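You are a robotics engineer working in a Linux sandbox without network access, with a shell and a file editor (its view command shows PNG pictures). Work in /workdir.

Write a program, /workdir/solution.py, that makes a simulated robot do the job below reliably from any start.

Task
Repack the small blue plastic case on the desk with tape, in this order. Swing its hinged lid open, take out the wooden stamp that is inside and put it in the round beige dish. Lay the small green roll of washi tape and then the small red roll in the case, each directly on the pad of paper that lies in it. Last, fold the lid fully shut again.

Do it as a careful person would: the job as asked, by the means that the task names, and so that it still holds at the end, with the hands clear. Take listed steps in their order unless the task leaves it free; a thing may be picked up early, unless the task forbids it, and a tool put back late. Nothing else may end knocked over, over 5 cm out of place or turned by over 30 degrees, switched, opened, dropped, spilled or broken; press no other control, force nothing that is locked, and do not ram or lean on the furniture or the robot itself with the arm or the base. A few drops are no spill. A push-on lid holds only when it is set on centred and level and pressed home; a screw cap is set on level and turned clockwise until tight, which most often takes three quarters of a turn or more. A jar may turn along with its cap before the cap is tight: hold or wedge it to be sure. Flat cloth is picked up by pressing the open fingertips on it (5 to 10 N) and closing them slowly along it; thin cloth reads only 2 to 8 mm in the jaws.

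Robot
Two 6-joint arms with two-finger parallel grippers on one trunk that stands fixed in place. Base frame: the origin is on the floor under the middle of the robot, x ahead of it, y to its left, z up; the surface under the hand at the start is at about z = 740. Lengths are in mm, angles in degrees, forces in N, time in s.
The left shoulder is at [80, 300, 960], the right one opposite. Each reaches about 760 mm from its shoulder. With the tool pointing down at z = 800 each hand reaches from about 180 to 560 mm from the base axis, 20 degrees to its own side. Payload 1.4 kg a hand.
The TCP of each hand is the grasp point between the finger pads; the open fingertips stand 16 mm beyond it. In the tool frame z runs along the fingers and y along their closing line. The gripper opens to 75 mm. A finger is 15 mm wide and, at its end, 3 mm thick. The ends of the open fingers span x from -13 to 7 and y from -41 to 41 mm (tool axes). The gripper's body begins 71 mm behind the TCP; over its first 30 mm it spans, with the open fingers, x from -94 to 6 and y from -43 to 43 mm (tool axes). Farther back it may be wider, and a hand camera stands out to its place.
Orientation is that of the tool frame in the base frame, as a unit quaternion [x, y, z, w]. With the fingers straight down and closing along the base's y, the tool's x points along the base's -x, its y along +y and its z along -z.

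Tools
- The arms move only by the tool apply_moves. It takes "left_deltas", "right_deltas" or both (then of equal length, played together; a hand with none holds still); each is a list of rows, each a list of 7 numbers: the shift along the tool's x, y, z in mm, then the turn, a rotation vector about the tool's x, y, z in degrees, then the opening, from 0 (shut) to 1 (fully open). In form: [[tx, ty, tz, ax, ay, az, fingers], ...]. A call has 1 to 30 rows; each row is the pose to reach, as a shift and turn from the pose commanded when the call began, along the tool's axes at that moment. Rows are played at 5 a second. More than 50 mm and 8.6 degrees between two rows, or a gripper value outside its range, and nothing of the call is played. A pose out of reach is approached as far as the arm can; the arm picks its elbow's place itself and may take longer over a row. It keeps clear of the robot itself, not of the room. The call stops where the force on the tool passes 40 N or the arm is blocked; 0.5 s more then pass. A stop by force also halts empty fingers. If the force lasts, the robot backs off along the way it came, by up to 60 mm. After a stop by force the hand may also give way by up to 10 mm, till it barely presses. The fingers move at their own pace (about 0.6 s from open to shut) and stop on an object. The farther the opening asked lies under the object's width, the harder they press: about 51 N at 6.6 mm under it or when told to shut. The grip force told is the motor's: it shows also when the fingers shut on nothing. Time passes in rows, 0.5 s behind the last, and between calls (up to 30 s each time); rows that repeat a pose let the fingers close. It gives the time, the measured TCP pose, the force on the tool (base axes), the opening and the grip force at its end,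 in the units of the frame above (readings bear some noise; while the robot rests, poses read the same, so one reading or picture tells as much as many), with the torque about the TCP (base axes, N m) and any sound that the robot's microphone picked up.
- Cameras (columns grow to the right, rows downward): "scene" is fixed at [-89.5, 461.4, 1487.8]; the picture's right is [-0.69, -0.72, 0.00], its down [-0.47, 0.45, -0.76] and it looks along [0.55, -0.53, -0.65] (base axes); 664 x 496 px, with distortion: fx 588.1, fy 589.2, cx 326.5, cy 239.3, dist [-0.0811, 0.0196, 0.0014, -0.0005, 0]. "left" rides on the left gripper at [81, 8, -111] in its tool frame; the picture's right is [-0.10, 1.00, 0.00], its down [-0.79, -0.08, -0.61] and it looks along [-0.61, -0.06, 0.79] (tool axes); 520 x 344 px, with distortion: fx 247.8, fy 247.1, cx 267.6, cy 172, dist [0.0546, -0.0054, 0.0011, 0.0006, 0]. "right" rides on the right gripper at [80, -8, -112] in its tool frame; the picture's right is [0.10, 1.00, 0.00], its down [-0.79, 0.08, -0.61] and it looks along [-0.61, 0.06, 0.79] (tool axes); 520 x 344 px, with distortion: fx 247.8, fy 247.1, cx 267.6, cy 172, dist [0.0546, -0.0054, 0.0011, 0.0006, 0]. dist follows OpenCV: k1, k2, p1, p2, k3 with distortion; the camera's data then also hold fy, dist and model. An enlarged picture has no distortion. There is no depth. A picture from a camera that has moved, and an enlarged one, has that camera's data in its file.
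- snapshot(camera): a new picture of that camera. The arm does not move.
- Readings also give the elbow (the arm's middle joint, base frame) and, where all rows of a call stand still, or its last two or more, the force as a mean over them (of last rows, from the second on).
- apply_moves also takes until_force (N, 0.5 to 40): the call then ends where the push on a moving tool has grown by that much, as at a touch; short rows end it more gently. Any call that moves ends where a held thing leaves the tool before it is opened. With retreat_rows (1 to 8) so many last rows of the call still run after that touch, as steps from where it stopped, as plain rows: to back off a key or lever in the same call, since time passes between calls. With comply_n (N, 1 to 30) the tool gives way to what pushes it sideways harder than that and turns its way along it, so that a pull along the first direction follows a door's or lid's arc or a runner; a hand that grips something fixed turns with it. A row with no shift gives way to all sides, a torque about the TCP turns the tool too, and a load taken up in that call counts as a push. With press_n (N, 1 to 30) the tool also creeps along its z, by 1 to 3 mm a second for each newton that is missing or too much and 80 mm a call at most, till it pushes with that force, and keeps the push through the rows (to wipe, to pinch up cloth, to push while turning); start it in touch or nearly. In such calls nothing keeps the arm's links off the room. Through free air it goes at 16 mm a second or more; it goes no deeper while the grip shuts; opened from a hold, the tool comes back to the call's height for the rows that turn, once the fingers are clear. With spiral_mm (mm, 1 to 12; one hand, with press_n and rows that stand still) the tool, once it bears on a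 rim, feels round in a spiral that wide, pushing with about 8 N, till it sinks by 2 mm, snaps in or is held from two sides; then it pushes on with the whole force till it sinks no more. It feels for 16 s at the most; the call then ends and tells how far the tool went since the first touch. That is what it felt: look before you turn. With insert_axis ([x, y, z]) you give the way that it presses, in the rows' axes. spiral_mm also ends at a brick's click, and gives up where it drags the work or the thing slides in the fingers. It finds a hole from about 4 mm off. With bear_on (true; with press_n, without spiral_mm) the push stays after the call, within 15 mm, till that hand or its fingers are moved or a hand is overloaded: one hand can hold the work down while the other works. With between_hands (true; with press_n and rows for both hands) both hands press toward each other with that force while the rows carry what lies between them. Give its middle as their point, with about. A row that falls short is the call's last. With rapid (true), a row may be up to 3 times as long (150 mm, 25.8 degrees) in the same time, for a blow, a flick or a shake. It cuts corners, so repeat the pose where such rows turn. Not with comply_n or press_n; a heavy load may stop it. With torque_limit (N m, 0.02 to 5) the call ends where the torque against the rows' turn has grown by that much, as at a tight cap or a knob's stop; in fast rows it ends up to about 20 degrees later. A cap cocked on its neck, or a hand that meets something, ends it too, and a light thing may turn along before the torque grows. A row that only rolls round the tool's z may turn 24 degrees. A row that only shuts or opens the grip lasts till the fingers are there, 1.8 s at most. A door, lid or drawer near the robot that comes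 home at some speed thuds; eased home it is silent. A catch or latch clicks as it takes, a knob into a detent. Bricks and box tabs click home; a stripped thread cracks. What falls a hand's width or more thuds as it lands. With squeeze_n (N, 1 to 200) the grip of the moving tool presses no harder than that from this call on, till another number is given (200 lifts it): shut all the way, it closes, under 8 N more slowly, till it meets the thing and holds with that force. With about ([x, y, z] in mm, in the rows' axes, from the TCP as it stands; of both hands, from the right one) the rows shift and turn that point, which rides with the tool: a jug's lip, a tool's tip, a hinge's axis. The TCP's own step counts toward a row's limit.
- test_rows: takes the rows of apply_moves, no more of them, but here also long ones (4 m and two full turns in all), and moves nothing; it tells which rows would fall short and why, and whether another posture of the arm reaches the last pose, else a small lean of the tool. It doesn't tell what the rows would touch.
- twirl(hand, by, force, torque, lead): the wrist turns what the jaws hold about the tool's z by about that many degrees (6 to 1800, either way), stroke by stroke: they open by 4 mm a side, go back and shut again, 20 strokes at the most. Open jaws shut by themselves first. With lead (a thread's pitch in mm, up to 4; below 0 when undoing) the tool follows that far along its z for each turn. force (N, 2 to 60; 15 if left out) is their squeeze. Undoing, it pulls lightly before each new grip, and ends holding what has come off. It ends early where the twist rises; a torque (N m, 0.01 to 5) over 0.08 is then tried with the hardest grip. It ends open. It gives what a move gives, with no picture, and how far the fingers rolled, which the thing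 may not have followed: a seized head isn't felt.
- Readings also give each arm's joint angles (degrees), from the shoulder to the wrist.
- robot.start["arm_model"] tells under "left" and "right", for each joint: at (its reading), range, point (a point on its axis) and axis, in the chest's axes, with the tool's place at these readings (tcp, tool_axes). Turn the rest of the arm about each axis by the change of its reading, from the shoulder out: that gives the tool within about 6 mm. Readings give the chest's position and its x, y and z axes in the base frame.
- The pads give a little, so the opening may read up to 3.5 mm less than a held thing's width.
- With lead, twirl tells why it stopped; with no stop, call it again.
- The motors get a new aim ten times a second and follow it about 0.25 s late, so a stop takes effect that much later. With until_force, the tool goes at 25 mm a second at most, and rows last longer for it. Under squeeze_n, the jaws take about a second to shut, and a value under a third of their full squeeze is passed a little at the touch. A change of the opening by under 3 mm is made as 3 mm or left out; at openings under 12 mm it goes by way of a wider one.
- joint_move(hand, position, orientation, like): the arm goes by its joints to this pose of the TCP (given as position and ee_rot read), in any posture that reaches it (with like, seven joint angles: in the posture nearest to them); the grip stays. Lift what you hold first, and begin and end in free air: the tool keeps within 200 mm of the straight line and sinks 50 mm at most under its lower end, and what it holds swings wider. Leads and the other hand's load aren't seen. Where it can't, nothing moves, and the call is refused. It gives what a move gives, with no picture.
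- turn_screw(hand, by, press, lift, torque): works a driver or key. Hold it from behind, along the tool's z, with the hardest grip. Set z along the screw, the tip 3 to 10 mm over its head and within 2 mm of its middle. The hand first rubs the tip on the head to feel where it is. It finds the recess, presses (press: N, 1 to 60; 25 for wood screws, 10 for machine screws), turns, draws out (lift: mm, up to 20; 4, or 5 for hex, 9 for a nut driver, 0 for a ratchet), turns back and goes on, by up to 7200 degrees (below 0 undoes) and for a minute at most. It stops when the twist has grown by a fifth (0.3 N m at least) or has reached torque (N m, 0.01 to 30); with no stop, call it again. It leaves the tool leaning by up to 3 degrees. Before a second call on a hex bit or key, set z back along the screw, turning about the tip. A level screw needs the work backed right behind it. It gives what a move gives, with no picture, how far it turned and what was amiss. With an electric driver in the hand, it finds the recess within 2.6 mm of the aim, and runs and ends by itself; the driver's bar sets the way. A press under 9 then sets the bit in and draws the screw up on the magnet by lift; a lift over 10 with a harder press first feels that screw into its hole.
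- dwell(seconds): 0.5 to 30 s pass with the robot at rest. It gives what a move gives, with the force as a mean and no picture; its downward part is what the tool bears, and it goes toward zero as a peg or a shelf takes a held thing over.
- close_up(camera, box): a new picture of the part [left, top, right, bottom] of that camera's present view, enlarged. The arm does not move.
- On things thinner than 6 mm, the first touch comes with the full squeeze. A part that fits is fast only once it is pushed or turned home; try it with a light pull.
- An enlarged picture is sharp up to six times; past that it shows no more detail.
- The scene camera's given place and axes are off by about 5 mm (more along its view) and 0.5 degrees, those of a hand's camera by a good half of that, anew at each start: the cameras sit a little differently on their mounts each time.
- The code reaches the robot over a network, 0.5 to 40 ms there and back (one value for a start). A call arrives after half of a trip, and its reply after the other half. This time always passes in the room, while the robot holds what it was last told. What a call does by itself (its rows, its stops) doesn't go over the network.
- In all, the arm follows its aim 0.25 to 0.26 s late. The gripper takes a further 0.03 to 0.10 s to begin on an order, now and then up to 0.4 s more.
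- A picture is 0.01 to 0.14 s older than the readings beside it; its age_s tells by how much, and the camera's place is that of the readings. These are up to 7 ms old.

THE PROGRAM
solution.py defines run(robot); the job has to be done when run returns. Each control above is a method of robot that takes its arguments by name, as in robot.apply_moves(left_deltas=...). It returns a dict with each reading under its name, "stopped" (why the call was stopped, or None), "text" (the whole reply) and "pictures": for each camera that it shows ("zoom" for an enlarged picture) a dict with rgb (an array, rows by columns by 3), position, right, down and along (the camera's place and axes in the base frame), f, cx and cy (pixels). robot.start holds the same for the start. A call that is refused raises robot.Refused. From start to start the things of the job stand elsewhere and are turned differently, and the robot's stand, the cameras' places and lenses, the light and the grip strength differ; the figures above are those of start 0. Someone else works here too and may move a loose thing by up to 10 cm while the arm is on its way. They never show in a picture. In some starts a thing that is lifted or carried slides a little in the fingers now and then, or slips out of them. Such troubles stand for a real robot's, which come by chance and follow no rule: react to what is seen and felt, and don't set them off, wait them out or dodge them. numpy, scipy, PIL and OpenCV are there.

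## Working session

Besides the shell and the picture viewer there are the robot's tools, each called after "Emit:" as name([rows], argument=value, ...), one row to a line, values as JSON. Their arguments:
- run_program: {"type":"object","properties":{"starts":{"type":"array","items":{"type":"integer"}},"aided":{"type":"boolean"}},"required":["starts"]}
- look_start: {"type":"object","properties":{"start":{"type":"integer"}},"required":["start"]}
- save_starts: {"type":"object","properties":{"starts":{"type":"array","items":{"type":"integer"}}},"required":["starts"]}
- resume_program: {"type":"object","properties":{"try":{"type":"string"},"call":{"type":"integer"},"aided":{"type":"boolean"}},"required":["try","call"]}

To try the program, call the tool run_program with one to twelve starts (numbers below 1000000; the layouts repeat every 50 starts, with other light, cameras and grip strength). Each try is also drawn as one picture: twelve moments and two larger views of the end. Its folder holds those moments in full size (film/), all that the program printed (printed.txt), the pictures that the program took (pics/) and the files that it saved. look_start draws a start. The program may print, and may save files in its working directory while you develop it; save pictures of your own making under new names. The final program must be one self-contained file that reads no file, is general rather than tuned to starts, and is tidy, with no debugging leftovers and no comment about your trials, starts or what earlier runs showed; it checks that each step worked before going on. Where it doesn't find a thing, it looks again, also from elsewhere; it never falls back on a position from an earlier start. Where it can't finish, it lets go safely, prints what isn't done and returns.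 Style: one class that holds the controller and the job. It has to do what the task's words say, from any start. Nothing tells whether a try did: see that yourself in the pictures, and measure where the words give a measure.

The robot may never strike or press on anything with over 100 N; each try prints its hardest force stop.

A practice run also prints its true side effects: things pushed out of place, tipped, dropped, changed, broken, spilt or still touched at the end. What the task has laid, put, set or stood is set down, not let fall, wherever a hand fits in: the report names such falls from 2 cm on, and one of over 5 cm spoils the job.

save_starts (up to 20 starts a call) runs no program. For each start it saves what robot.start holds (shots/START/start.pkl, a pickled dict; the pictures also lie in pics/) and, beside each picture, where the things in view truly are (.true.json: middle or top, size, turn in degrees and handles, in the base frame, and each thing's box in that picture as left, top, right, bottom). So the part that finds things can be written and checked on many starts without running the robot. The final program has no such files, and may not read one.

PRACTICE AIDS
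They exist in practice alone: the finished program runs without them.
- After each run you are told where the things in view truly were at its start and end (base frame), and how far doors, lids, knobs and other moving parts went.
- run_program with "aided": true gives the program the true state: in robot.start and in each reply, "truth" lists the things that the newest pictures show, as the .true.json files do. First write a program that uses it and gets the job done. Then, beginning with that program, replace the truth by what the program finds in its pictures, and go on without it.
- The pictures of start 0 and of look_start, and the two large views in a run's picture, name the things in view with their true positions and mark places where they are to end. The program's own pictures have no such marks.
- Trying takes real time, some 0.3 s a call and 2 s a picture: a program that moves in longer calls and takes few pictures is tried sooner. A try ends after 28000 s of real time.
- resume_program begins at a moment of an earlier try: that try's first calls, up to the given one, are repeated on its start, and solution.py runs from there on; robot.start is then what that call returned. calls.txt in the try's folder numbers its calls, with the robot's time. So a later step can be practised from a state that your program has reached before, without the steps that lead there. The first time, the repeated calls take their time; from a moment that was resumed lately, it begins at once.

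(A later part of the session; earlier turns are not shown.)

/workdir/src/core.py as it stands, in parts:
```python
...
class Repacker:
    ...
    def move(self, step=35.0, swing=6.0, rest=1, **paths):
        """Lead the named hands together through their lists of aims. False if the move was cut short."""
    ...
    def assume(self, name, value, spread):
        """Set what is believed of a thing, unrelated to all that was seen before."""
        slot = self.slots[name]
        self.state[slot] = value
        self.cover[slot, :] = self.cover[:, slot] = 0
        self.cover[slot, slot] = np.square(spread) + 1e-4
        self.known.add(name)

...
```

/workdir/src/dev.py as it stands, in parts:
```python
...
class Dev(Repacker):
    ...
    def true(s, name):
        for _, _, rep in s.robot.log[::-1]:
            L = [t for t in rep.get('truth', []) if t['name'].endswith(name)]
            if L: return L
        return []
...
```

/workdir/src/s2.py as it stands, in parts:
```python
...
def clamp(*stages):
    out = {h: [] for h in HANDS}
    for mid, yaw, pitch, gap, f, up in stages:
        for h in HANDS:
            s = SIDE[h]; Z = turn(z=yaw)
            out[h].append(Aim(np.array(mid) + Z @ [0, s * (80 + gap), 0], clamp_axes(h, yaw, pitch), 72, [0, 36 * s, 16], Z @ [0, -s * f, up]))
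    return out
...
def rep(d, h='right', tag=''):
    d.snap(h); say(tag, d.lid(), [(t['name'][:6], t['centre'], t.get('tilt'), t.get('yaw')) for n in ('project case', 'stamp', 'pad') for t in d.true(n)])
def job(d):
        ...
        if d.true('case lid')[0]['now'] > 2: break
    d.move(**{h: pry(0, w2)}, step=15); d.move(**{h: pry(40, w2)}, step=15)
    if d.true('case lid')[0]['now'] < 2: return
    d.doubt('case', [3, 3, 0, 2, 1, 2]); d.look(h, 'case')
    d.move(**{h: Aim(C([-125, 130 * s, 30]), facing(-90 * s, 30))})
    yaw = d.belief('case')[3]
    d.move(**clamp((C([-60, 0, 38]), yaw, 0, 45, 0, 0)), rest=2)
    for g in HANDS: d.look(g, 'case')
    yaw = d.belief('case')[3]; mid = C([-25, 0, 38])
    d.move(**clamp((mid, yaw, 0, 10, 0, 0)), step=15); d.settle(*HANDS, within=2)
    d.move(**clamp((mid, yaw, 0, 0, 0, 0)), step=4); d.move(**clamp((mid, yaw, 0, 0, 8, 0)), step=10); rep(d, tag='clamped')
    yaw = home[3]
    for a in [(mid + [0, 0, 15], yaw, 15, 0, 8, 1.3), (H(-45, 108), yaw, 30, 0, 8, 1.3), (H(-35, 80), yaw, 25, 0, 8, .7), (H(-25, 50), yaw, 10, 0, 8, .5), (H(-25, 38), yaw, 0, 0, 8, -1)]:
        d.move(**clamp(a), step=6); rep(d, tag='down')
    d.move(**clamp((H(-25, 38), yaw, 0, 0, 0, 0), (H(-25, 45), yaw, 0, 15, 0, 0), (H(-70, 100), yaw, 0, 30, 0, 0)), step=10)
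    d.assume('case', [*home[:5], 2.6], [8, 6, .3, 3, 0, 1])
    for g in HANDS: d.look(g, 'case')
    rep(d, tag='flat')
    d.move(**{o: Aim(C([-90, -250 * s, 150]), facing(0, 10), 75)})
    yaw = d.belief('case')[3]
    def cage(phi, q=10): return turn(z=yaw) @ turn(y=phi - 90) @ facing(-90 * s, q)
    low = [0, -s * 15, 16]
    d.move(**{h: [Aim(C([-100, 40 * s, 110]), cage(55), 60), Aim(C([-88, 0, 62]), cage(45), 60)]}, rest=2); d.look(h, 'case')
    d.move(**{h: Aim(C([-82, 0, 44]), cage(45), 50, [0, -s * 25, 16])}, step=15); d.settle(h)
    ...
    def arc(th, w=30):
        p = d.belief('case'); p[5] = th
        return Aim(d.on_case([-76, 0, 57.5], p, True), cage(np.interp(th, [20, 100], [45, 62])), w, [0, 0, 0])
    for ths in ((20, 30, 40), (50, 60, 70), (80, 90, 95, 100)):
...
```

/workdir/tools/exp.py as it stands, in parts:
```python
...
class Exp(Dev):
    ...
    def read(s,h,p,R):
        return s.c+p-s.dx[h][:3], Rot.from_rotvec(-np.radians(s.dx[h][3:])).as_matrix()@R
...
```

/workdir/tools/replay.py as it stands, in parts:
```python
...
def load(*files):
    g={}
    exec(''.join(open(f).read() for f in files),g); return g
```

Emit:
run_program(starts=[1], aided=true)

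```text
start 1: the program ran to its end; ended at 116 s after 92 calls; force stops 0; side effects: project case tipped; paper pad tipped; rubber stamp tipped; paper pad was pushed out of place; project case was pushed out of place; picture: runs/030_start1/film.png
truly, at the start (base frame, mm): autumn leaves project case lid middle [459.0, 20.0, 798.0], turned to -0.0 degrees (shut 0.0, open 170.0); rubber stamp middle [460.0, 20.0, 771.0], turned -180.0 degrees; sorting dish middle [430.0, 244.0, 758.0], turned -64.0 degrees; washi tape middle [390.0, -263.0, 747.0], turned -9.0 degrees; paper pad middle [460.0, 20.0, 750.0], turned -90.0 degrees; washi tape middle [535.0, -223.0, 747.0], turned 105.0 degrees; class card middle [400.0, -380.0, 741.0], turned -180.0 degrees; sequin packet middle [536.0, 435.0, 875.0], turned 179.0 degrees; sequin packet middle [532.0, 437.0, 846.0], turned 180.0 degrees; sequin packet middle [536.0, 436.0, 817.0], turned 178.0 degrees; basket middle [535.0, 440.0, 802.0], turned -90.0 degrees; sequin packet middle [531.0, 443.0, 788.0], turned -179.0 degrees; sequin packet middle [532.0, 439.0, 759.0], turned -178.0 degrees; stapler arm middle [635.0, 289.0, 781.0], turned to -0.0 degrees (shut 0.0, open 9.0); stapler middle [635.0, 290.0, 756.0], turned -100.0 degrees; coloured pencil middle [648.0, 164.0, 910.0], turned -176.0 degrees
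truly, at the end (base frame, mm): autumn leaves project case lid middle [481.0, 29.0, 811.0], turned to 2.6 degrees (shut 0.0, open 170.0); rubber stamp middle [462.0, 32.0, 770.0], turned -9.0 degrees; sorting dish middle [430.0, 244.0, 758.0], turned -64.0 degrees; washi tape middle [390.0, -263.0, 747.0], turned -9.0 degrees; paper pad middle [444.0, 35.0, 799.0], turned -99.0 degrees; washi tape middle [535.0, -223.0, 747.0], turned 105.0 degrees; gem box middle [665.0, -15.0, 982.0], turned -90.0 degrees; coloured pencil middle [658.0, 140.0, 910.0], turned -56.0 degrees; coloured pencil middle [646.0, 148.0, 910.0], turned -117.0 degrees; coloured pencil middle [672.0, 146.0, 910.0], turned 4.0 degrees; coloured pencil middle [648.0, 164.0, 910.0], turned -176.0 degrees; pen cup middle [660.0, 155.0, 890.0], turned 180.0 degrees; coloured pencil middle [674.0, 162.0, 910.0], turned 63.0 degrees; coloured pencil middle [662.0, 170.0, 910.0], turned 124.0 degrees; project case middle [448.0, 34.0, 810.0], turned -99.0 degrees; gel pen middle [655.0, -159.0, 979.0], turned -31.0 degrees
truly, parts that move: autumn leaves project case lid turns from 0 (shut) to 170 (open) degrees: -0 at the start, -0 to 2.8 on the way, 2.6 at the end; stapler arm turns from 0 (shut) to 9 (open) degrees: -0 at the start, -0 to -0 on the way, -0 at the end
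```

```bash
cd /workdir && sed -n '/^stood/,$p' runs/030_start1/out.txt | cut -c1-230 | sed -n '1p;22,75p'
```

```text
stood lid -0.0 piv [419.0, 18.0, 738.0] ax [0.03, 1.0, 0.0] tab [420.0, 18.0, 886.0] [('projec', [390.0, 19.0, 810.0], 90, -92.0), ('rubber', [393.0, 19.0, 769.0], 90, 178.0), ('paper ', [372.0, 19.0, 799.0], 90, -92.0)]
27 lid 2.6 piv [419.0, 18.0, 738.0] ax [0.03, 1.0, 0.0] tab [426.0, 18.0, 886.0]
  #38 52.8 r tip [407.6  15.1 883.9] err [-0.  -2.2  1.2] defl 3 F [1.8, 2.1, 1.8] w 27.5 0.0
  #39 54.1 r tip [409.   15.  926.7] err [ 0.6 -2.4  4.1] defl 5 F [-2.6, -2.8, -0.5] w 27.5 0.1
  #40 look right {'case': 142} case [290.4  20.2 740.3  -1.8  91.1  -1.4] dq [ 0.   0.2 -0.1  0.5  0.7  0.3] lid 2.6 piv [419.0, 18.0, 738.0] ax [0.03, 1.0, 0.0] tab [426.0, 18.0, 886.0]
  #41 56.2 r tip [ 387.7 -115.7  934.8] err [-2.5 -2.7  0.1] defl 2 F [6.3, 1.8, 1.7] w 27.5 0.0
  #42 60.4 l tip [403.2 118.6 894.6] err [-0.8  2.4 -0.3] defl 5 F [-0.4, 0.2, 2.1] w 72.0 0.0
  #42 60.4 r tip [396.  -84.3 894.1] err [-1.8 -1.5 -0.8] defl 3 F [-0.1, 0.5, 0.3] w 72.2 0.0
  #43 look left {'case': 112} case [290.5  20.6 740.3  -1.8  90.9  -1.4] dq [-0.4 -1.9  1.3  0.5 -0.3 -2.4] lid 2.6 piv [419.0, 18.0, 738.0] ax [0.03, 1.0, 0.0] tab [426.0, 18.0, 886.0]
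  #44 look right {'case': 117} case [290.8  20.5 740.3  -1.8  90.7  -1.4] dq [-0.1  0.3  0.1  0.7  0.4  0.7] lid 2.6 piv [419.0, 18.0, 738.0] ax [0.03, 1.0, 0.0] tab [426.0, 18.0, 886.0]
  #45 62.1 l tip [401.1  81.3 861.8] err [-0.8 -0.3  1.5] defl 7 F [-0.2, 0.5, 1.7] w 72.0 0.0
  #45 62.1 r tip [394.3 -47.4 862.8] err [-3.6 -0.1  2.5] defl 7 F [0.1, 0.3, 1.6] w 72.2 0.0
  #46 63.1 r tip [396.3 -48.7 857.6] err [-1.7 -1.2 -2.7] defl 5 F [-2.6, -1.1, 1.0] w 72.2 0.0
  #47 64.0 r tip [396.3 -48.1 858.2] err [-1.6 -0.7 -2. ] defl 3 F [-4.9, -1.6, 0.5] w 72.2 0.0
  #48 64.9 r tip [399.  -47.7 860. ] err [ 1.  -0.3 -0.3] defl 3 F [-3.8, -0.4, 0.1] w 72.2 0.1
  #49 66.3 l tip [399.6  73.8 860.5] err [-1.9  2.2  0.2] defl 5 F [-2.8, 2.1, 1.3] w 72.0 0.5
  #49 66.3 r tip [399.  -37.  861.4] err [0.8 0.4 1.2] defl 4 F [-3.6, -1.1, 1.4] w 72.2 0.2
  #50 68.0 l tip [400.   74.4 859. ] err [-1.5  2.7 -1.2] defl 32 F [-2.8, 10.4, 2.4] w 72.5 3.2
  #50 68.0 r tip [399.5 -38.2 860.1] err [ 1.2 -0.7 -0.1] defl 34 F [-5.1, -8.7, 1.2] w 73.0 3.2
clamped lid 2.6 piv [419.0, 17.0, 738.0] ax [0.03, 1.0, 0.0] tab [427.0, 17.0, 886.0] [('projec', [390.0, 18.0, 810.0], 90, -92.0), ('rubber', [394.0, 18.0, 769.0], 90, 178.0), ('paper ', [372.0, 19.0, 799.0], 90, -92.0)]
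  #52 69.5 l tip [392.6  75.2 869.8] err [-0.6  3.4 -4.4] defl 44 F [4.4, 9.0, -3.0] w 72.8 3.3
  #52 69.5 r tip [397.7 -38.4 874.8] err [ 4.3 -1.   0.4] defl 43 F [4.0, -7.8, -2.1] w 73.0 2.8
down lid 2.6 piv [462.0, 17.0, 770.0] ax [-0.03, 1.0, -0.03] tab [402.0, 19.0, 905.0] [('projec', [404.0, 17.0, 821.0], 63, -88.0), ('rubber', [425.0, 17.0, 786.0], 63, 178.0), ('paper ', [392.0, 16.0, 803.0], 63, -88.0)]
  #54 70.9 l tip [400.5  77.6 866.2] err [-2.   2.9 -3.6] defl 44 F [3.6, 8.0, -3.7] w 72.8 2.8
  #54 70.9 r tip [404.  -35.9 868.7] err [ 1.7 -1.3 -1.3] defl 48 F [4.0, -6.6, -2.6] w 73.0 3.1
down lid 2.6 piv [480.0, 20.0, 771.0] ax [-0.02, 1.0, -0.02] tab [413.0, 21.0, 902.0] [('projec', [419.0, 20.0, 818.0], 60, -89.0), ('rubber', [442.0, 20.0, 784.0], 60, 179.0), ('paper ', [409.0, 19.0, 800.0], 60, -89.0)]
  #56 72.8 l tip [433.3  76.2 864.2] err [17.9  1.9 20.2] defl 37 F [-4.0, 10.1, 4.9] w 73.0 5.9
  #56 72.8 r tip [439.8 -37.4 865.7] err [24.1 -2.8 21.7] defl 42 F [-2.8, -10.8, 4.4] w 72.8 3.1
down lid 2.6 piv [487.0, 20.0, 750.0] ax [-0.03, 1.0, 0.0] tab [464.0, 20.0, 896.0] [('projec', [444.0, 19.0, 814.0], 78, -88.0), ('rubber', [455.0, 20.0, 775.0], 78, -178.0), ('paper ', [428.0, 19.0, 800.0], 78, -88.0)]
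  #58 75.4 l tip [459.2  76.3 861.5] err [27.   2.7 44.9] defl 48 F [-4.5, 14.9, 12.4] w 73.5 7.4
  #58 75.4 r tip [468.6 -39.  855. ] err [36.2 -5.  38.5] defl 50 F [-0.2, -14.0, 8.3] w 73.2 5.8
down lid 2.6 piv [489.0, 19.0, 738.0] ax [-0.03, 1.0, 0.0] tab [496.0, 19.0, 886.0] [('projec', [460.0, 18.0, 810.0], 90, -88.0), ('rubber', [463.0, 19.0, 769.0], 90, 178.0), ('paper ', [442.0, 18.0, 799.0], 90, -88.0)]
  #60 76.9 l tip [460.8  76.5 860.3] err [24.4  3.4 55. ] defl 54 F [-5.3, 16.2, 15.8] w 73.0 10.8
  #60 76.9 r tip [472.5 -39.  854.2] err [35.7 -5.4 49.3] defl 56 F [-2.7, -16.0, 13.2] w 73.5 8.7
down lid 2.6 piv [489.0, 19.0, 738.0] ax [-0.03, 1.0, 0.0] tab [496.0, 19.0, 886.0] [('projec', [460.0, 18.0, 810.0], 90, -88.0), ('rubber', [463.0, 19.0, 769.0], 90, 4.0), ('paper ', [442.0, 18.0, 799.0], 90, -88.0)]
  #62 79.7 l tip [436.5  77.2 861.6] err  defl 0 F [-1.0, 0.2, 0.5] w 71.0 0.1 STOP stopped in row 10 (left hand): the held thing left the tool; the commanded pose is now the measured one stopped in row 10 (left hand): the held th
  #62 79.7 r tip [439.8 -41.6 856.2] err  defl 0 F [0.1, -0.2, -0.4] w 72.0 0.0 STOP stopped in row 10 (left hand): the held thing left the tool; the commanded pose is now the measured one stopped in row 10 (left hand): the held t
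  #63 look left {'case': 31} case [445.3  10.7 740.    1.9  -0.    2.6] dq [-0.5 -1.9  1.2  0.3 -0.2 -2.6] lid 2.8 piv [491.0, 19.0, 738.0] ax [-0.03, 1.0, 0.0] tab [499.0, 19.0, 886.0]
  #64 look right {'case': 25} case [441.5  13.7 740.1   2.6   0.    2.6] dq [-0.4  0.7 -0.   1.   0.3  0.7] lid 2.7 piv [491.0, 19.0, 738.0] ax [-0.03, 1.0, 0.0] tab [498.0, 19.0, 886.0]
flat lid 2.7 piv [491.0, 19.0, 738.0] ax [-0.03, 1.0, 0.0] tab [498.0, 19.0, 886.0] [('projec', [462.0, 18.0, 810.0], 90, -88.0), ('rubber', [476.0, 19.0, 770.0], 93, 2.0), ('paper ', [458.0, 18.0, 799.0], 105, -88.0)]
  #66 82.5 l tip [340.8 260.5 889.2] err [ 0.7  0.8 -0.9] defl 4 F [6.3, -1.1, 1.0] w 75.0 0.1
  #67 87.8 r tip [351.2   5.9 795.3] err [-2.2 -3.4 -6.5] defl 8 F [0.7, -3.1, 1.4] w 60.0 0.0
  #68 look right {'case': 0} case [441.5  13.7 740.1   2.6   0.    2.6] dq [-0.4  0.7 -0.   1.   0.3  0.7] lid 2.6 piv [476.0, 30.0, 738.0] ax [0.16, 0.99, 0.0] tab [484.0, 29.0, 886.0]
  #69 89.0 r tip [375.    7.4 796.2] err [-2.1 -3.  -5.3] defl 6 F [-1.1, -2.1, 1.5] w 50.0 0.2
  #70 89.9 r tip [377.9  11.8 798.7] err [ 0.6  1.1 -3. ] defl 8 F [0.9, 3.3, -1.1] w 50.0 0.0
  #71 90.9 r tip [376.8  10.6 800.9] err [-0.4 -0.1 -0.9] defl 7 F [1.6, 2.9, -2.2] w 50.0 0.0
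  #72 93.4 r tip [390.4  10.5 820.5] err [ 0.2 -0.8 -1.2] defl 13 F [0.8, 1.9, -4.0] w 50.0 0.0
under lid 2.6 piv [476.0, 30.0, 738.0] ax [0.16, 0.99, 0.0] tab [484.0, 29.0, 886.0] [('projec', [448.0, 34.0, 810.0], 90, -99.0), ('rubber', [462.0, 32.0, 770.0], 92, -9.0), ('paper ', [444.0, 35.0, 799.0], 105, -99.0)]
  #74 95.7 r tip [411.   15.8 880.8] err [0.3 0.7 0.1] defl 11 F [-0.1, 0.8, -2.8] w 30.0 0.1
swing lid 2.6 piv [476.0, 30.0, 738.0] ax [0.16, 0.99, 0.0] tab [484.0, 29.0, 886.0] [('projec', [448.0, 34.0, 810.0], 90, -99.0), ('rubber', [462.0, 32.0, 770.0], 92, -9.0), ('paper ', [444.0, 35.0, 799.0], 105, -99.0)]
  #76 98.3 r tip [473.3  19.3 927.1] err [1.1 1.4 3.7] defl 2 F [-3.5, -3.7, -0.4] w 30.0 0.1
swing lid 2.6 piv [476.0, 30.0, 738.0] ax [0.16, 0.99, 0.0] tab [484.0, 29.0, 886.0] [('projec', [448.0, 34.0, 810.0], 90, -99.0), ('rubber', [462.0, 32.0, 770.0], 92, -9.0), ('paper ', [444.0, 35.0, 799.0], 105, -99.0)]
  #78 101.1 r tip [549.1  24.1 933.3] err [2.  2.7 4.3] defl 2 F [-6.2, -5.2, -1.3] w 30.0 0.1
swing lid 2.6 piv [476.0, 30.0, 738.0] ax [0.16, 0.99, 0.0] tab [484.0, 29.0, 886.0] [('projec', [448.0, 34.0, 810.0], 90, -99.0), ('rubber', [462.0, 32.0, 770.0], 92, -9.0), ('paper ', [444.0, 35.0, 799.0], 105, -99.0)]
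  #80 102.0 r tip [549.1  24.1 933.4] err [2.  2.7 4.4] defl 2 F [-6.2, -4.8, -2.4] w 30.0 0.1
```

View /workdir/runs/030_start1/v040_right.jpg

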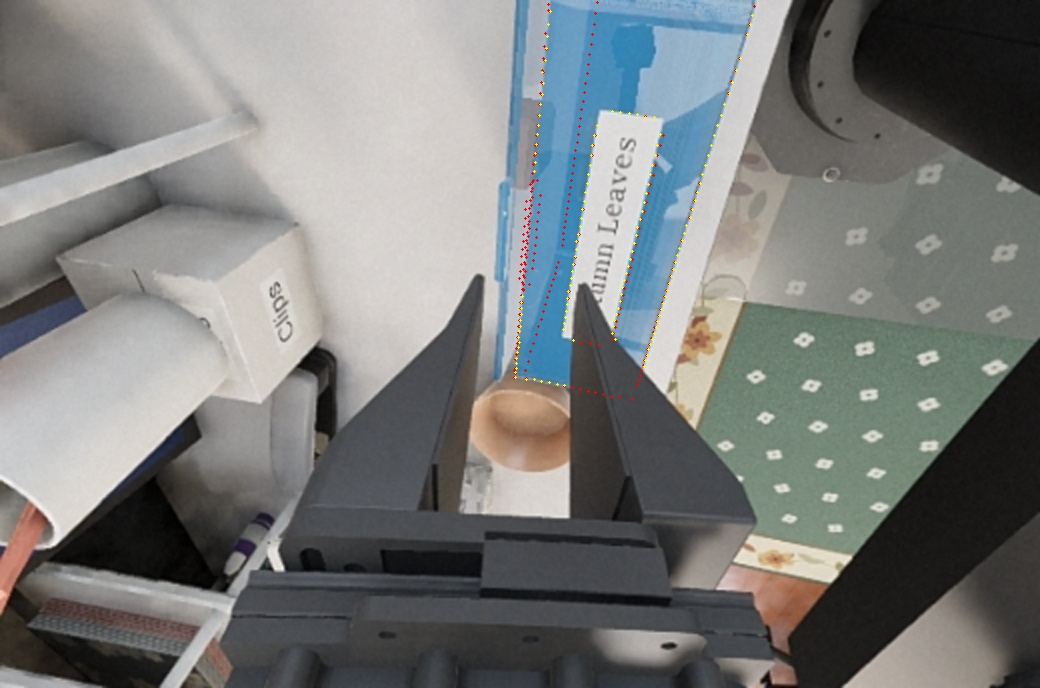

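```bash
cd /workdir && python3 -c "
import pickle
L=pickle.load(open('runs/030_start1/log.pkl','rb'))
for i in (36,62): print(i,L[i][0],L[i][2]['text'][:1500],'\n')
print(L[36][2].keys())"
```

```text
36 apply_moves t: 49.9
left_position: [403.4, 241.9, 951.3]
left_ee_rot: [-0.016, 0.996, 0.001, 0.088]
left_force: [1.9, -0.1, -1.2]
left_moment: [-0.06, -0.03, 0.01]
left_width: 75.0
left_grip_force: 0.1
left_joint angles: [9.1, 17.1, 0.0, 90.5, 62.4, 92.0, 10.8]
left_elbow: [155.9, 284.1, 1212.0]
right_position: [401.9, 17.9, 892.6]
right_ee_rot: [-0.697, 0.712, -0.057, 0.057]
right_force: [-3.6, -1.4, 26.1]
right_moment: [0.0, 0.26, 0.01]
right_width: 27.2
right_grip_force: 0.0
right_joint angles: [48.9, 49.5, 0.0, 54.5, 69.9, 97.0, -40.3]
right_elbow: [205.0, -134.0, 1131.9]
right joints allow a turn about the tool's z of: [160.0, -70.0]
chest position: [-0.3, 0.1, 960.1]
chest axes: [[1.0, 0.0, 0.0004], [0.0, 1.0, 0.0], [-0.0004, 0.0, 1.0]] 

62 apply_moves t: 79.7
left_position: [438.9, 85.9, 865.0]
left_ee_rot: [-0.022, 0.894, -0.445, 0.049]
left_force: [-1.0, 0.2, 0.5]
left_moment: [-0.15, 0.02, -0.03]
left_width: 71.0
left_grip_force: 0.1
left_joint angles: [11.0, 35.5, 0.0, 101.8, 19.5, 40.6, 24.5]
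left_elbow: [229.9, 267.1, 1175.0]
right_position: [439.7, -52.2, 869.7]
right_ee_rot: [-0.007, 0.895, 0.439, 0.075]
right_force: [0.1, -0.2, -0.4]
right_moment: [0.09, -0.03, 0.03]
right_width: 72.0
right_grip_force: 0.0
right_joint angles: [15.9, 34.6, 0.0, 102.0, 14.1, 43.7, 27.8]
right_elbow: [223.0, -254.1, 1177.0]
left joints allow a turn about the tool's z of: [150.0, -90.0]
right joints allow a turn about the tool's z of: [90.0, -150.0]
chest position: [0.1, 0.1, 960.1]
chest axes: [[1.0, 0.0, 0.0], [0.0, 1.0, 0.0], [0.0, 0.0, 1.0]]
stopped in row 10 (left hand): the held thing left the tool; the commanded pose is now the measured one 

dict_keys(['stopped', 'text', 't', 'left_position', 'left_ee_rot', 'left_force', 'left_moment', 'left_width', 'left_grip_force', 'left_joint angles', 'left_elbow', 'right_position', 'right_ee_rot', 'right_force', 'right_moment', 'right_width', 'right_grip_force', 'right_joint angles', 'right_elbow', "right joints allow a turn about the tool's z of", 'chest position', 'chest axes', 'truth', 'pictures'])
```

```bash
cd /workdir && python3 - <<'EOF'
s=open('src/s2.py').read()
a=s.index("    for a in [(mid + [0, 0, 15]"); b=s.index("    d.assume('case', [*home[:5], 2.6]")
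s=s[:a]+'''    for a in [(mid + [0, 0, 22], yaw, 10, 0, 8, 1.3), (H(-20, 130), yaw, 30, 0, 8, 1.3), (H(28, 125), yaw, 32, 0, 8, 1.3), (H(28, 95), yaw, 32, 0, 8, 0), (H(7, 80), yaw, 25, 0, 8, 0), (H(-12, 61), yaw, 12, 0, 8, 0), (H(-25, 38), yaw, 0, 0, 8, -1)]:
        d.move(**clamp(a), step=8); rep(d, tag='down')
    if d.true('project case')[0]['tilt'] > 10: return
    for _ in range(2):
        if d.move(**clamp((H(-25, 38), yaw, 0, 0, 0, 0), (H(-25, 45), yaw, 0, 15, 0, 0), (H(-70, 100), yaw, 0, 30, 0, 0)), step=10): break
'''+s[b:]
open('src/s2.py','w').write(s)
EOF
cat src/core.py src/dev.py src/s2.py > solution.py
```

```text
(no output)
```

Emit:
run_program(starts=[1], aided=true)

```text
start 1: the program ran to its end; ended at 125 s after 97 calls; force stops 0; side effects: project case was pushed out of place; project case lid is still touched; picture: runs/031_start1/film.png
truly, at the start (base frame, mm): autumn leaves project case lid middle [459.0, 20.0, 798.0], turned to -0.0 degrees (shut 0.0, open 170.0); rubber stamp middle [460.0, 20.0, 771.0], turned -180.0 degrees; sorting dish middle [430.0, 244.0, 758.0], turned -64.0 degrees; washi tape middle [390.0, -263.0, 747.0], turned -9.0 degrees; paper pad middle [460.0, 20.0, 750.0], turned -90.0 degrees; washi tape middle [535.0, -223.0, 747.0], turned 105.0 degrees; class card middle [400.0, -380.0, 741.0], turned -180.0 degrees; sequin packet middle [536.0, 435.0, 875.0], turned 179.0 degrees; sequin packet middle [532.0, 437.0, 846.0], turned 180.0 degrees; sequin packet middle [536.0, 436.0, 817.0], turned 178.0 degrees; basket middle [535.0, 440.0, 802.0], turned -90.0 degrees; sequin packet middle [531.0, 443.0, 788.0], turned -179.0 degrees; sequin packet middle [532.0, 439.0, 759.0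], turned -178.0 degrees; stapler arm middle [635.0, 289.0, 781.0], turned to -0.0 degrees (shut 0.0, open 9.0); stapler middle [635.0, 290.0, 756.0], turned -100.0 degrees; coloured pencil middle [648.0, 164.0, 910.0], turned -176.0 degrees
truly, at the end (base frame, mm): autumn leaves project case lid middle [593.0, 3.0, 867.0], turned to 71.6 degrees (shut 0.0, open 170.0); rubber stamp middle [566.0, -16.0, 771.0], turned 179.0 degrees; sorting dish middle [430.0, 244.0, 758.0], turned -64.0 degrees; washi tape middle [390.0, -263.0, 747.0], turned -9.0 degrees; paper pad middle [537.0, 5.0, 750.0], turned -91.0 degrees; washi tape middle [535.0, -223.0, 747.0], turned 105.0 degrees; gem box middle [665.0, -15.0, 982.0], turned -90.0 degrees; gel pen middle [656.0, -159.0, 979.0], turned -32.0 degrees; project case middle [543.0, 0.0, 768.0], turned -87.0 degrees; gel pen middle [698.0, -128.0, 963.0], turned 75.0 degrees; gel pen middle [671.0, -155.0, 1006.0], turned -180.0 degrees; coloured pencil middle [658.0, 140.0, 910.0], turned -56.0 degrees; coloured pencil middle [646.0, 148.0, 910.0], turned -117.0 degrees; sequin packet middle [536.0, 435.0, 875.0], turned 179.0 degrees; basket middle [700.0, -155.0, 997.0], turned -90.0 degrees; coloured pencil middle [672.0, 146.0, 910.0], turned 4.0 degrees
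truly, parts that move: autumn leaves project case lid turns from 0 (shut) to 170 (open) degrees: -0 at the start, -0 to 90.6 on the way, 71.6 at the end; stapler arm turns from 0 (shut) to 9 (open) degrees: -0 at the start, -0 to -0 on the way, -0 at the end
```

```bash
cd /workdir && sed -n '/^clamped/,$p' runs/031_start1/out.txt | grep -v ' l tip' | sed 's/ax \[[^]]*\]//' | cut -c1-200
```

```text
clamped lid 2.6 piv [420.0, 16.0, 738.0]  tab [427.0, 16.0, 886.0] [('projec', [391.0, 17.0, 810.0], 90, -91.0), ('rubber', [394.0, -4.0, 769.0], 90, 178.0), ('paper ', [373.0, 17.0, 799.0], 90, -91.0
  #52 69.4 r tip [400.9 -38.4 883.2] err [ 4.8 -0.7  1.2] defl 41 F [4.7, -8.1, -1.2] w 72.8 3.1
down lid 2.6 piv [466.0, 16.0, 777.0]  tab [401.0, 19.0, 910.0] [('projec', [406.0, 16.0, 826.0], 61, -88.0), ('rubber', [429.0, -5.0, 793.0], 61, 178.0), ('paper ', [395.0, 15.0, 808.0], 61, -88.0)]
  #54 71.4 r tip [428.8 -36.6 892.8] err [ 1.4 -1.9  0.9] defl 47 F [7.5, -7.2, -2.4] w 72.8 3.0
down lid 2.6 piv [507.0, 18.0, 791.0]  tab [437.0, 20.0, 922.0] [('projec', [445.0, 18.0, 838.0], 59, -89.0), ('rubber', [469.0, -3.0, 805.0], 59, 179.0), ('paper ', [435.0, 17.0, 819.0], 59, -89.0)]
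  #56 73.6 r tip [476.2 -35.7 887.1] err [ 1.4 -1.   0.6] defl 45 F [-3.3, -9.1, 0.4] w 72.8 3.1
down lid 2.6 piv [551.0, 17.0, 780.0]  tab [491.0, 22.0, 916.0] [('projec', [492.0, 19.0, 832.0], 63, -90.0), ('rubber', [514.0, -3.0, 797.0], 63, 176.0), ('paper ', [481.0, 18.0, 814.0], 63, -90.0)]
  #58 75.3 r tip [485.3 -36.7 869.8] err [10.2 -2.1 12.8] defl 39 F [-1.5, -9.0, 4.3] w 72.5 2.5
down lid 2.6 piv [552.0, 19.0, 760.0]  tab [504.0, 19.0, 899.0] [('projec', [498.0, 19.0, 815.0], 68, -90.0), ('rubber', [517.0, -2.0, 779.0], 68, -180.0), ('paper ', [486.0, 19.0, 798.0], 68, -90.0)]
  #60 76.9 r tip [483.1 -36.9 871.1] err [25.5 -2.4 26.9] defl 46 F [-4.2, -11.7, 4.8] w 72.5 1.7
down lid 2.6 piv [552.0, 20.0, 763.0]  tab [495.0, 19.0, 899.0] [('projec', [495.0, 19.0, 815.0], 64, -89.0), ('rubber', [515.0, -1.0, 779.0], 64, -179.0), ('paper ', [483.0, 19.0, 797.0], 64, -89.0)]
  #62 79.0 r tip [461.  -38.4 830.3] err [17.2 -3.8  4. ] defl 41 F [-1.7, -9.0, -0.2] w 70.5 3.3
down lid 7.8 piv [570.0, 23.0, 794.0]  tab [437.0, 17.0, 858.0] [('projec', [493.0, 19.0, 788.0], 17, -87.0), ('rubber', [534.0, 1.0, 778.0], 17, -177.0), ('paper ', [498.0, 19.0, 767.0], 17, -87.0)]
  #64 80.9 r tip [447.  -34.9 806.8] err  defl 0 F [0.1, 0.3, 0.2] w 70.0 0.0 STOP stopped in row 5 (left hand): the held thing left the tool; the commanded pose is now the measured one stopped in row
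down lid 2.6 piv [574.0, 10.0, 797.0]  tab [426.0, 24.0, 805.0] [('projec', [502.0, 17.0, 768.0], 0, -95.0), ('rubber', [541.0, -8.0, 771.0], 0, 175.0), ('paper ', [512.0, 15.0, 750.0], 0, -95.0)]
  #66 84.1 r tip [390.7 -62.5 865.5] err [ 0.8  1.9 -0.2] defl 4 F [3.3, 1.3, -1.2] w 70.0 0.0
  #67 look left {'case': 127} case [503.9  18.2 740.   -5.9   0.    2.6] dq [-0.4 -2.1  1.7  0.7 -0.3 -2.4] lid 2.6 piv [578.0, 6.0, 797.0]  tab [432.0, 25.0, 805.0]
  #68 look right {'case': 119} case [505.2  17.3 740.   -6.5   0.    2.8] dq [ 0.2 -0.   0.3  0.5  0.5  0.4] lid 2.6 piv [578.0, 6.0, 797.0]  tab [432.0, 25.0, 805.0]
flat lid 2.6 piv [578.0, 6.0, 797.0]  tab [432.0, 25.0, 805.0] [('projec', [507.0, 15.0, 768.0], 0, -98.0), ('rubber', [545.0, -11.0, 771.0], 0, 173.0), ('paper ', [518.0, 13.0, 750.0], 0, -97.0)]
  #71 91.9 r tip [413.6  27.  807.4] err [-4.  -0.7  5.6] defl 8 F [-1.6, -4.6, 1.8] w 60.0 0.0
  #72 look right {'case': 165} case [504.8  17.2 740.   -6.7   0.    2.8] dq [ 0.1 -0.1  0.3  0.7  0.4 -0.2] lid 2.6 piv [578.0, 6.0, 797.0]  tab [432.0, 25.0, 805.0]
  #73 93.1 r tip [437.4  25.3 809.5] err [-3.4  0.2  7.9] defl 11 F [-2.4, -2.9, 1.3] w 50.0 0.1
  #74 94.1 r tip [439.1  26.8 800.3] err [-1.7  1.9 -1.2] defl 10 F [-2.3, -2.2, 0.9] w 50.0 0.0
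  #75 95.0 r tip [441.5  25.4 800.4] err [ 0.6  0.5 -1.2] defl 11 F [1.4, 2.6, 0.9] w 50.0 0.1
  #76 95.9 r tip [440.4  24.9 800.6] err [-0.6  0.2 -1. ] defl 3 F [-0.2, -0.4, -0.9] w 50.0 0.0
  #77 98.5 r tip [453.8  24.8 813.2] err [-0.   1.5 -8.4] defl 10 F [0.4, -0.8, -2.2] w 50.0 0.1
under lid 2.6 piv [580.0, 6.0, 797.0]  tab [433.0, 25.0, 805.0] [('projec', [508.0, 15.0, 768.0], 0, -98.0), ('rubber', [546.0, -11.0, 771.0], 0, 173.0), ('paper ', [519.0, 13.0, 750.0], 0, -97.0)]
  #79 100.8 r tip [477.8  24.6 876.9] err [ 3.2  1.1 -3.7] defl 4 F [-0.7, 0.7, -1.1] w 30.0 0.3
swing lid 31.3 piv [588.0, 4.0, 797.0]  tab [463.0, 21.0, 875.0] [('projec', [516.0, 14.0, 768.0], 0, -98.0), ('rubber', [553.0, -12.0, 771.0], 0, 173.0), ('paper ', [526.0, 12.0, 750.0], 0, -97.0)]
  #81 103.4 r tip [540.3  16.7 918.9] err [ 4.5  0.3 -4.3] defl 7 F [-7.9, -8.3, -1.9] w 30.0 0.1
swing lid 62.4 piv [588.0, 4.0, 797.0]  tab [520.0, 13.0, 929.0] [('projec', [516.0, 14.0, 768.0], 0, -98.0), ('rubber', [553.0, -12.0, 771.0], 0, 173.0), ('paper ', [526.0, 12.0, 750.0], 0, -97.0)]
  #83 106.4 r tip [584.1 -16.8 898.8] err [  5.3  -2.1 -15.1] defl 8 F [6.7, 4.6, 0.4] w 30.0 0.1
swing lid 84.4 piv [588.0, 4.0, 797.0]  tab [574.0, 6.0, 944.0] [('projec', [516.0, 14.0, 768.0], 0, -98.0), ('rubber', [553.0, -12.0, 771.0], 0, 173.0), ('paper ', [526.0, 12.0, 750.0], 0, -97.0)]
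  #85 108.6 r tip [587.6 -13.3 910.7] err [ 4.2 -1.9 -5.5] defl 8 F [-2.4, -0.6, -0.4] w 30.0 0.0
  #86 110.7 r tip [588.6 -12.2 909.3] err [ 5.2 -0.7 -6.9] defl 7 F [-3.1, -0.6, 0.3] w 50.0 0.0
wide lid 86.3 piv [588.0, 4.0, 797.0]  tab [579.0, 5.0, 945.0] [('projec', [516.0, 14.0, 768.0], 0, -98.0), ('rubber', [553.0, -12.0, 771.0], 0, 173.0), ('paper ', [526.0, 12.0, 750.0], 0, -97.0)]
  #88 112.1 r tip [589.9 -11.6 914.3] err [ 6.4 -0.3 -2. ] defl 12 F [-3.6, -1.9, 0.5] w 30.0 0.0
  #89 114.4 r tip [594.2 -16.9 905.6] err [ 4.5 -0.4 -5.6] defl 9 F [-2.7, -1.9, -0.4] w 30.0 0.0
  #90 116.6 r tip [592.3 -18.5 899.1] err [  2.8  -1.9 -11.9] defl 4 F [-2.4, -0.7, -0.6] w 50.0 0.1
wide lid 88.9 piv [588.0, 4.0, 797.0]  tab [586.0, 4.0, 945.0] [('projec', [516.0, 14.0, 768.0], 0, -98.0), ('rubber', [553.0, -12.0, 771.0], 0, 173.0), ('paper ', [526.0, 12.0, 750.0], 0, -97.0)]
  #92 117.9 r tip [594.7 -16.7 906.9] err [ 5.  -0.2 -4.2] defl 10 F [-3.9, -1.7, 0.7] w 30.0 0.0
  #93 120.5 r tip [596.7 -22.7 898.1] err [ 5.9  2.1 -5. ] defl 5 F [6.8, 4.3, 2.1] w 30.2 0.8
  #94 122.7 r tip [591.5 -26.1 883.8] err [  1.3  -1.1 -18.9] defl 13 F [6.5, 5.0, 1.1] w 50.2 0.0
wide lid 90.6 piv [588.0, 4.0, 797.0]  tab [590.0, 4.0, 945.0] [('projec', [516.0, 14.0, 768.0], 0, -98.0), ('rubber', [553.0, -12.0, 771.0], 0, 173.0), ('paper ', [526.0, 11.0, 750.0], 0, -97.0)]
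  #96 124.5 r tip [595.5 -24.1 900.7] err [ 4.8  0.7 -2.3] defl 5 F [5.0, 3.4, 1.3] w 30.5 0.1
```

```bash
cd /workdir && python3 - <<'EOF'
s=open('src/s2.py').read()
a=s.index("    for a in [(mid + [0, 0, 22]"); b=s.index("    d.assume('case', [*home[:5], 2.6]")
s=s[:a]+'''    for a in [(mid + [0, 0, 25], yaw, 0, 0, 8, 1.3), (H(-30, 105), yaw, 10, 0, 8, 1.3), (H(0, 100), yaw, 15, 0, 8, 1.3), (H(0, 70), yaw, 15, 0, 8, .7), (H(-7, 52), yaw, 10, 0, 8, .5), (H(-7, 40), yaw, 10, 0, 8, -.5)]:
        d.move(**clamp(a), step=6); rep(d, tag='down')
    if d.true('project case')[0]['tilt'] > 10: return
    for _ in range(2):
        if d.move(**clamp((H(-7, 42), yaw, 10, 0, 0, 0), (H(-7, 50), yaw, 10, 15, 0, 0), (H(-70, 100), yaw, 0, 30, 0, 0)), step=10): break
'''+s[b:]
s=s.replace("mid = C([-25, 0, 38])","mid = C([-7, 0, 40])")
s=s.replace("cage(np.interp(th, [20, 100], [45, 62]))","cage(np.interp(th, [20, 100], [45, 55]))")
open('src/s2.py','w').write(s)
EOF
cat src/core.py src/dev.py src/s2.py > solution.py
```

```text
(no output)
```

Emit:
run_program(starts=[1], aided=true)

```text
start 1: the program ran to its end; ended at 79 s after 62 calls; force stops 0; side effects: project case tipped; paper pad tipped; rubber stamp tipped; paper pad was pushed out of place; project case was pushed out of place; picture: runs/032_start1/film.png
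truly, at the start (base frame, mm): autumn leaves project case lid middle [459.0, 20.0, 798.0], turned to -0.0 degrees (shut 0.0, open 170.0); rubber stamp middle [460.0, 20.0, 771.0], turned -180.0 degrees; sorting dish middle [430.0, 244.0, 758.0], turned -64.0 degrees; washi tape middle [390.0, -263.0, 747.0], turned -9.0 degrees; paper pad middle [460.0, 20.0, 750.0], turned -90.0 degrees; washi tape middle [535.0, -223.0, 747.0], turned 105.0 degrees; class card middle [400.0, -380.0, 741.0], turned -180.0 degrees; sequin packet middle [536.0, 435.0, 875.0], turned 179.0 degrees; sequin packet middle [532.0, 437.0, 846.0], turned 180.0 degrees; sequin packet middle [536.0, 436.0, 817.0], turned 178.0 degrees; basket middle [535.0, 440.0, 802.0], turned -90.0 degrees; sequin packet middle [531.0, 443.0, 788.0], turned -179.0 degrees; sequin packet middle [532.0, 439.0, 759.0], turned -178.0 degrees; stapler arm middle [635.0, 289.0, 781.0], turned to -0.0 degrees (shut 0.0, open 9.0); stapler middle [635.0, 290.0, 756.0], turned -100.0 degrees; coloured pencil middle [648.0, 164.0, 910.0], turned -176.0 degrees
truly, at the end (base frame, mm): autumn leaves project case lid middle [339.0, -1.0, 742.0], turned to 3.1 degrees (shut 0.0, open 170.0); rubber stamp middle [296.0, 8.0, 759.0], turned 3.0 degrees; sorting dish middle [430.0, 244.0, 758.0], turned -64.0 degrees; washi tape middle [390.0, -263.0, 747.0], turned -9.0 degrees; paper pad middle [341.0, 9.0, 771.0], turned -87.0 degrees; washi tape middle [535.0, -223.0, 747.0], turned 105.0 degrees; project case middle [336.0, -1.0, 776.0], turned -86.0 degrees; clips carton middle [660.0, 150.0, 785.0], turned -90.0 degrees; coloured pencil middle [646.0, 148.0, 910.0], turned -117.0 degrees; pen cup middle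 [660.0, 155.0, 890.0], turned 180.0 degrees; coloured pencil middle [658.0, 140.0, 910.0], turned -56.0 degrees; coloured pencil middle [648.0, 164.0, 910.0], turned -176.0 degrees; coloured pencil middle [672.0, 146.0, 910.0], turned 4.0 degrees; coloured pencil middle [662.0, 170.0, 910.0], turned 124.0 degrees; gem box middle [665.0, -15.0, 982.0], turned -90.0 degrees; stapler middle [635.0, 290.0, 756.0], turned -100.0 degrees
truly, parts that move: autumn leaves project case lid turns from 0 (shut) to 170 (open) degrees: -0 at the start, -0 to 5.9 on the way, 3.1 at the end; stapler arm turns from 0 (shut) to 9 (open) degrees: -0 at the start, -0 to -0 on the way, -0 at the end
```

```bash
cd /workdir && sed -n '/^clamped/,$p' runs/032_start1/out.txt | grep -v ' l tip' | sed 's/ax \[[^]]*\]//; s/\.0\b//g; s/, (.paper.*//' | cut -c1-160
```

```text
clamped lid 2.6 piv [423, 17, 738]  tab [431, 16, 886] [('projec', [394, 18, 810], 90, -92), ('rubber', [398, 20, 769], 90, -10)
  #51 69.8 r tip [400.2 -42.9 854.5] err [ -3.6  -3.4 -12.5] defl 25 F [-3.8, -9, 0.2] w 72.5 1.8
down lid 2.6 piv [420, 12, 738]  tab [428, 12, 886] [('projec', [391, 13, 810], 90, -92), ('rubber', [395, 15, 769], 90, 179)
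  #53 71.5 r tip [408.7 -40.6 854.8] err [-15.8  -5.7 -14.7] defl 29 F [0.4, -12.2, 3.2] w 72.8 4.3
down lid 2.6 piv [426, 14, 738]  tab [434, 15, 886] [('projec', [397, 14, 810], 90, -89), ('rubber', [400, 16, 769], 90, 118)
  #55 73.5 r tip [443.1 -39.2 855.8] err [-9.8 -4.3 -8.3] defl 26 F [-6.2, -11.1, 7.3] w 73 6.5
down lid 2.6 piv [458, 16, 738]  tab [465, 16, 886] [('projec', [429, 16, 810], 90, -89), ('rubber', [432, 18, 769], 90, 110)
  #57 76 r tip [466.6 -39.2 859.3] err [12.6 -4.8 24.2] defl 48 F [-4.8, -14.5, 16.1] w 73.8 15.3
down lid 4.3 piv [457, 16, 738]  tab [492, 17, 882] [('projec', [440, 16, 814], 99, -89), ('rubber', [449, 18, 772], 103, 1)
  #59 77.6 r tip [480.7 -40.  859.4] err [30.6 -5.9 41.3] defl 66 F [-2.6, -15.3, 17.1] w 73.5 12.8
down lid 5.9 piv [457, 16, 739]  tab [511, 17, 877] [('projec', [448, 16, 816], 105, -89), ('rubber', [454, 18, 773], 111, 1)
  #61 78.9 r tip [428.  -11.9 786.8] err  defl 0 F [-1.4, 0.2, 1.4] w 71 0.1 STOP stopped in row 4 (right hand): the held thing left the tool; the commanded pos
down lid 3.1 piv [266, -6, 743]  tab [413, 4, 742] [('projec', [336, -1, 776], 177, -86), ('rubber', [296, 8, 759], 180, 3)
```

```bash
cd /workdir && python3 - <<'EOF'
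s=open('src/s2.py').read()
a=s.index("    for a in [(mid + [0, 0, 25]"); b=s.index("    d.assume('case', [*home[:5], 2.6]")
s=s[:a]+'''    for a in [(mid + [0, 0, 22], yaw, 5, 0, 8, 1.3), (H(35, 116), yaw, 25, 0, 8, 1.3), (H(5, 102), yaw, 20, 0, 8, 1.2), (H(-28, 88), yaw, 15, 0, 8, 1), (H(-28, 60), yaw, 8, 0, 8, .8), (H(-28, 38), yaw, 0, 0, 8, 0)]:
        d.move(**clamp(a), step=8); rep(d, tag='down')
    if d.true('project case')[0]['tilt'] > 10: return
    for _ in range(2):
        if d.move(**clamp((H(-28, 40), yaw, 0, 0, 0, 0), (H(-28, 50), yaw, 0, 15, 0, 0), (H(-70, 100), yaw, 0, 30, 0, 0)), step=10): break
'''+s[b:]
s=s.replace("mid = C([-7, 0, 40])","mid = C([-28, 0, 38])")
open('src/s2.py','w').write(s)
EOF
cat src/core.py src/dev.py src/s2.py > solution.py
```

```text
(no output)
```

Emit:
run_program(starts=[1], aided=true)

```text
start 1: the program ran to its end; ended at 117 s after 94 calls; force stops 0; side effects: low riser is still touched; picture: runs/033_start1/film.png
truly, at the start (base frame, mm): autumn leaves project case lid middle [459.0, 20.0, 798.0], turned to -0.0 degrees (shut 0.0, open 170.0); rubber stamp middle [460.0, 20.0, 771.0], turned -180.0 degrees; sorting dish middle [430.0, 244.0, 758.0], turned -64.0 degrees; washi tape middle [390.0, -263.0, 747.0], turned -9.0 degrees; paper pad middle [460.0, 20.0, 750.0], turned -90.0 degrees; washi tape middle [535.0, -223.0, 747.0], turned 105.0 degrees; class card middle [400.0, -380.0, 741.0], turned -180.0 degrees; sequin packet middle [536.0, 435.0, 875.0], turned 179.0 degrees; sequin packet middle [532.0, 437.0, 846.0], turned 180.0 degrees; sequin packet middle [536.0, 436.0, 817.0], turned 178.0 degrees; basket middle [535.0, 440.0, 802.0], turned -90.0 degrees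; sequin packet middle [531.0, 443.0, 788.0], turned -179.0 degrees; sequin packet middle [532.0, 439.0, 759.0], turned -178.0 degrees; stapler arm middle [635.0, 289.0, 781.0], turned to -0.0 degrees (shut 0.0, open 9.0); stapler middle [635.0, 290.0, 756.0], turned -100.0 degrees; coloured pencil middle [648.0, 164.0, 910.0], turned -176.0 degrees
truly, at the end (base frame, mm): autumn leaves project case lid middle [594.0, 18.0, 867.0], turned to 105.2 degrees (shut 0.0, open 170.0); rubber stamp middle [542.0, 19.0, 771.0], turned 180.0 degrees; sorting dish middle [430.0, 244.0, 758.0], turned -64.0 degrees; washi tape middle [390.0, -263.0, 747.0], turned -9.0 degrees; paper pad middle [512.0, 18.0, 750.0], turned -90.0 degrees; washi tape middle [535.0, -223.0, 747.0], turned 105.0 degrees; gem box middle [670.0, -16.0, 982.0], turned -92.0 degrees; coloured pencil middle [658.0, 140.0, 910.0], turned -56.0 degrees; coloured pencil middle [646.0, 148.0, 910.0], turned -117.0 degrees; coloured pencil middle [672.0, 146.0, 910.0], turned 4.0 degrees; coloured pencil middle [648.0, 164.0, 910.0], turned -176.0 degrees; pen cup middle [660.0, 155.0, 890.0], turned 180.0 degrees; coloured pencil middle [674.0, 162.0, 910.0], turned 63.0 degrees; coloured pencil middle [662.0, 170.0, 910.0], turned 124.0 degrees; gel pen middle [698.0, -128.0, 963.0], turned 75.0 degrees; gel pen middle [656.0, -159.0, 979.0], turned -32.0 degrees
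truly, parts that move: autumn leaves project case lid turns from 0 (shut) to 170 (open) degrees: -0 at the start, -0 to 105.2 on the way, 105.2 at the end; stapler arm turns from 0 (shut) to 9 (open) degrees: -0 at the start, -0 to -0 on the way, -0 at the end
```

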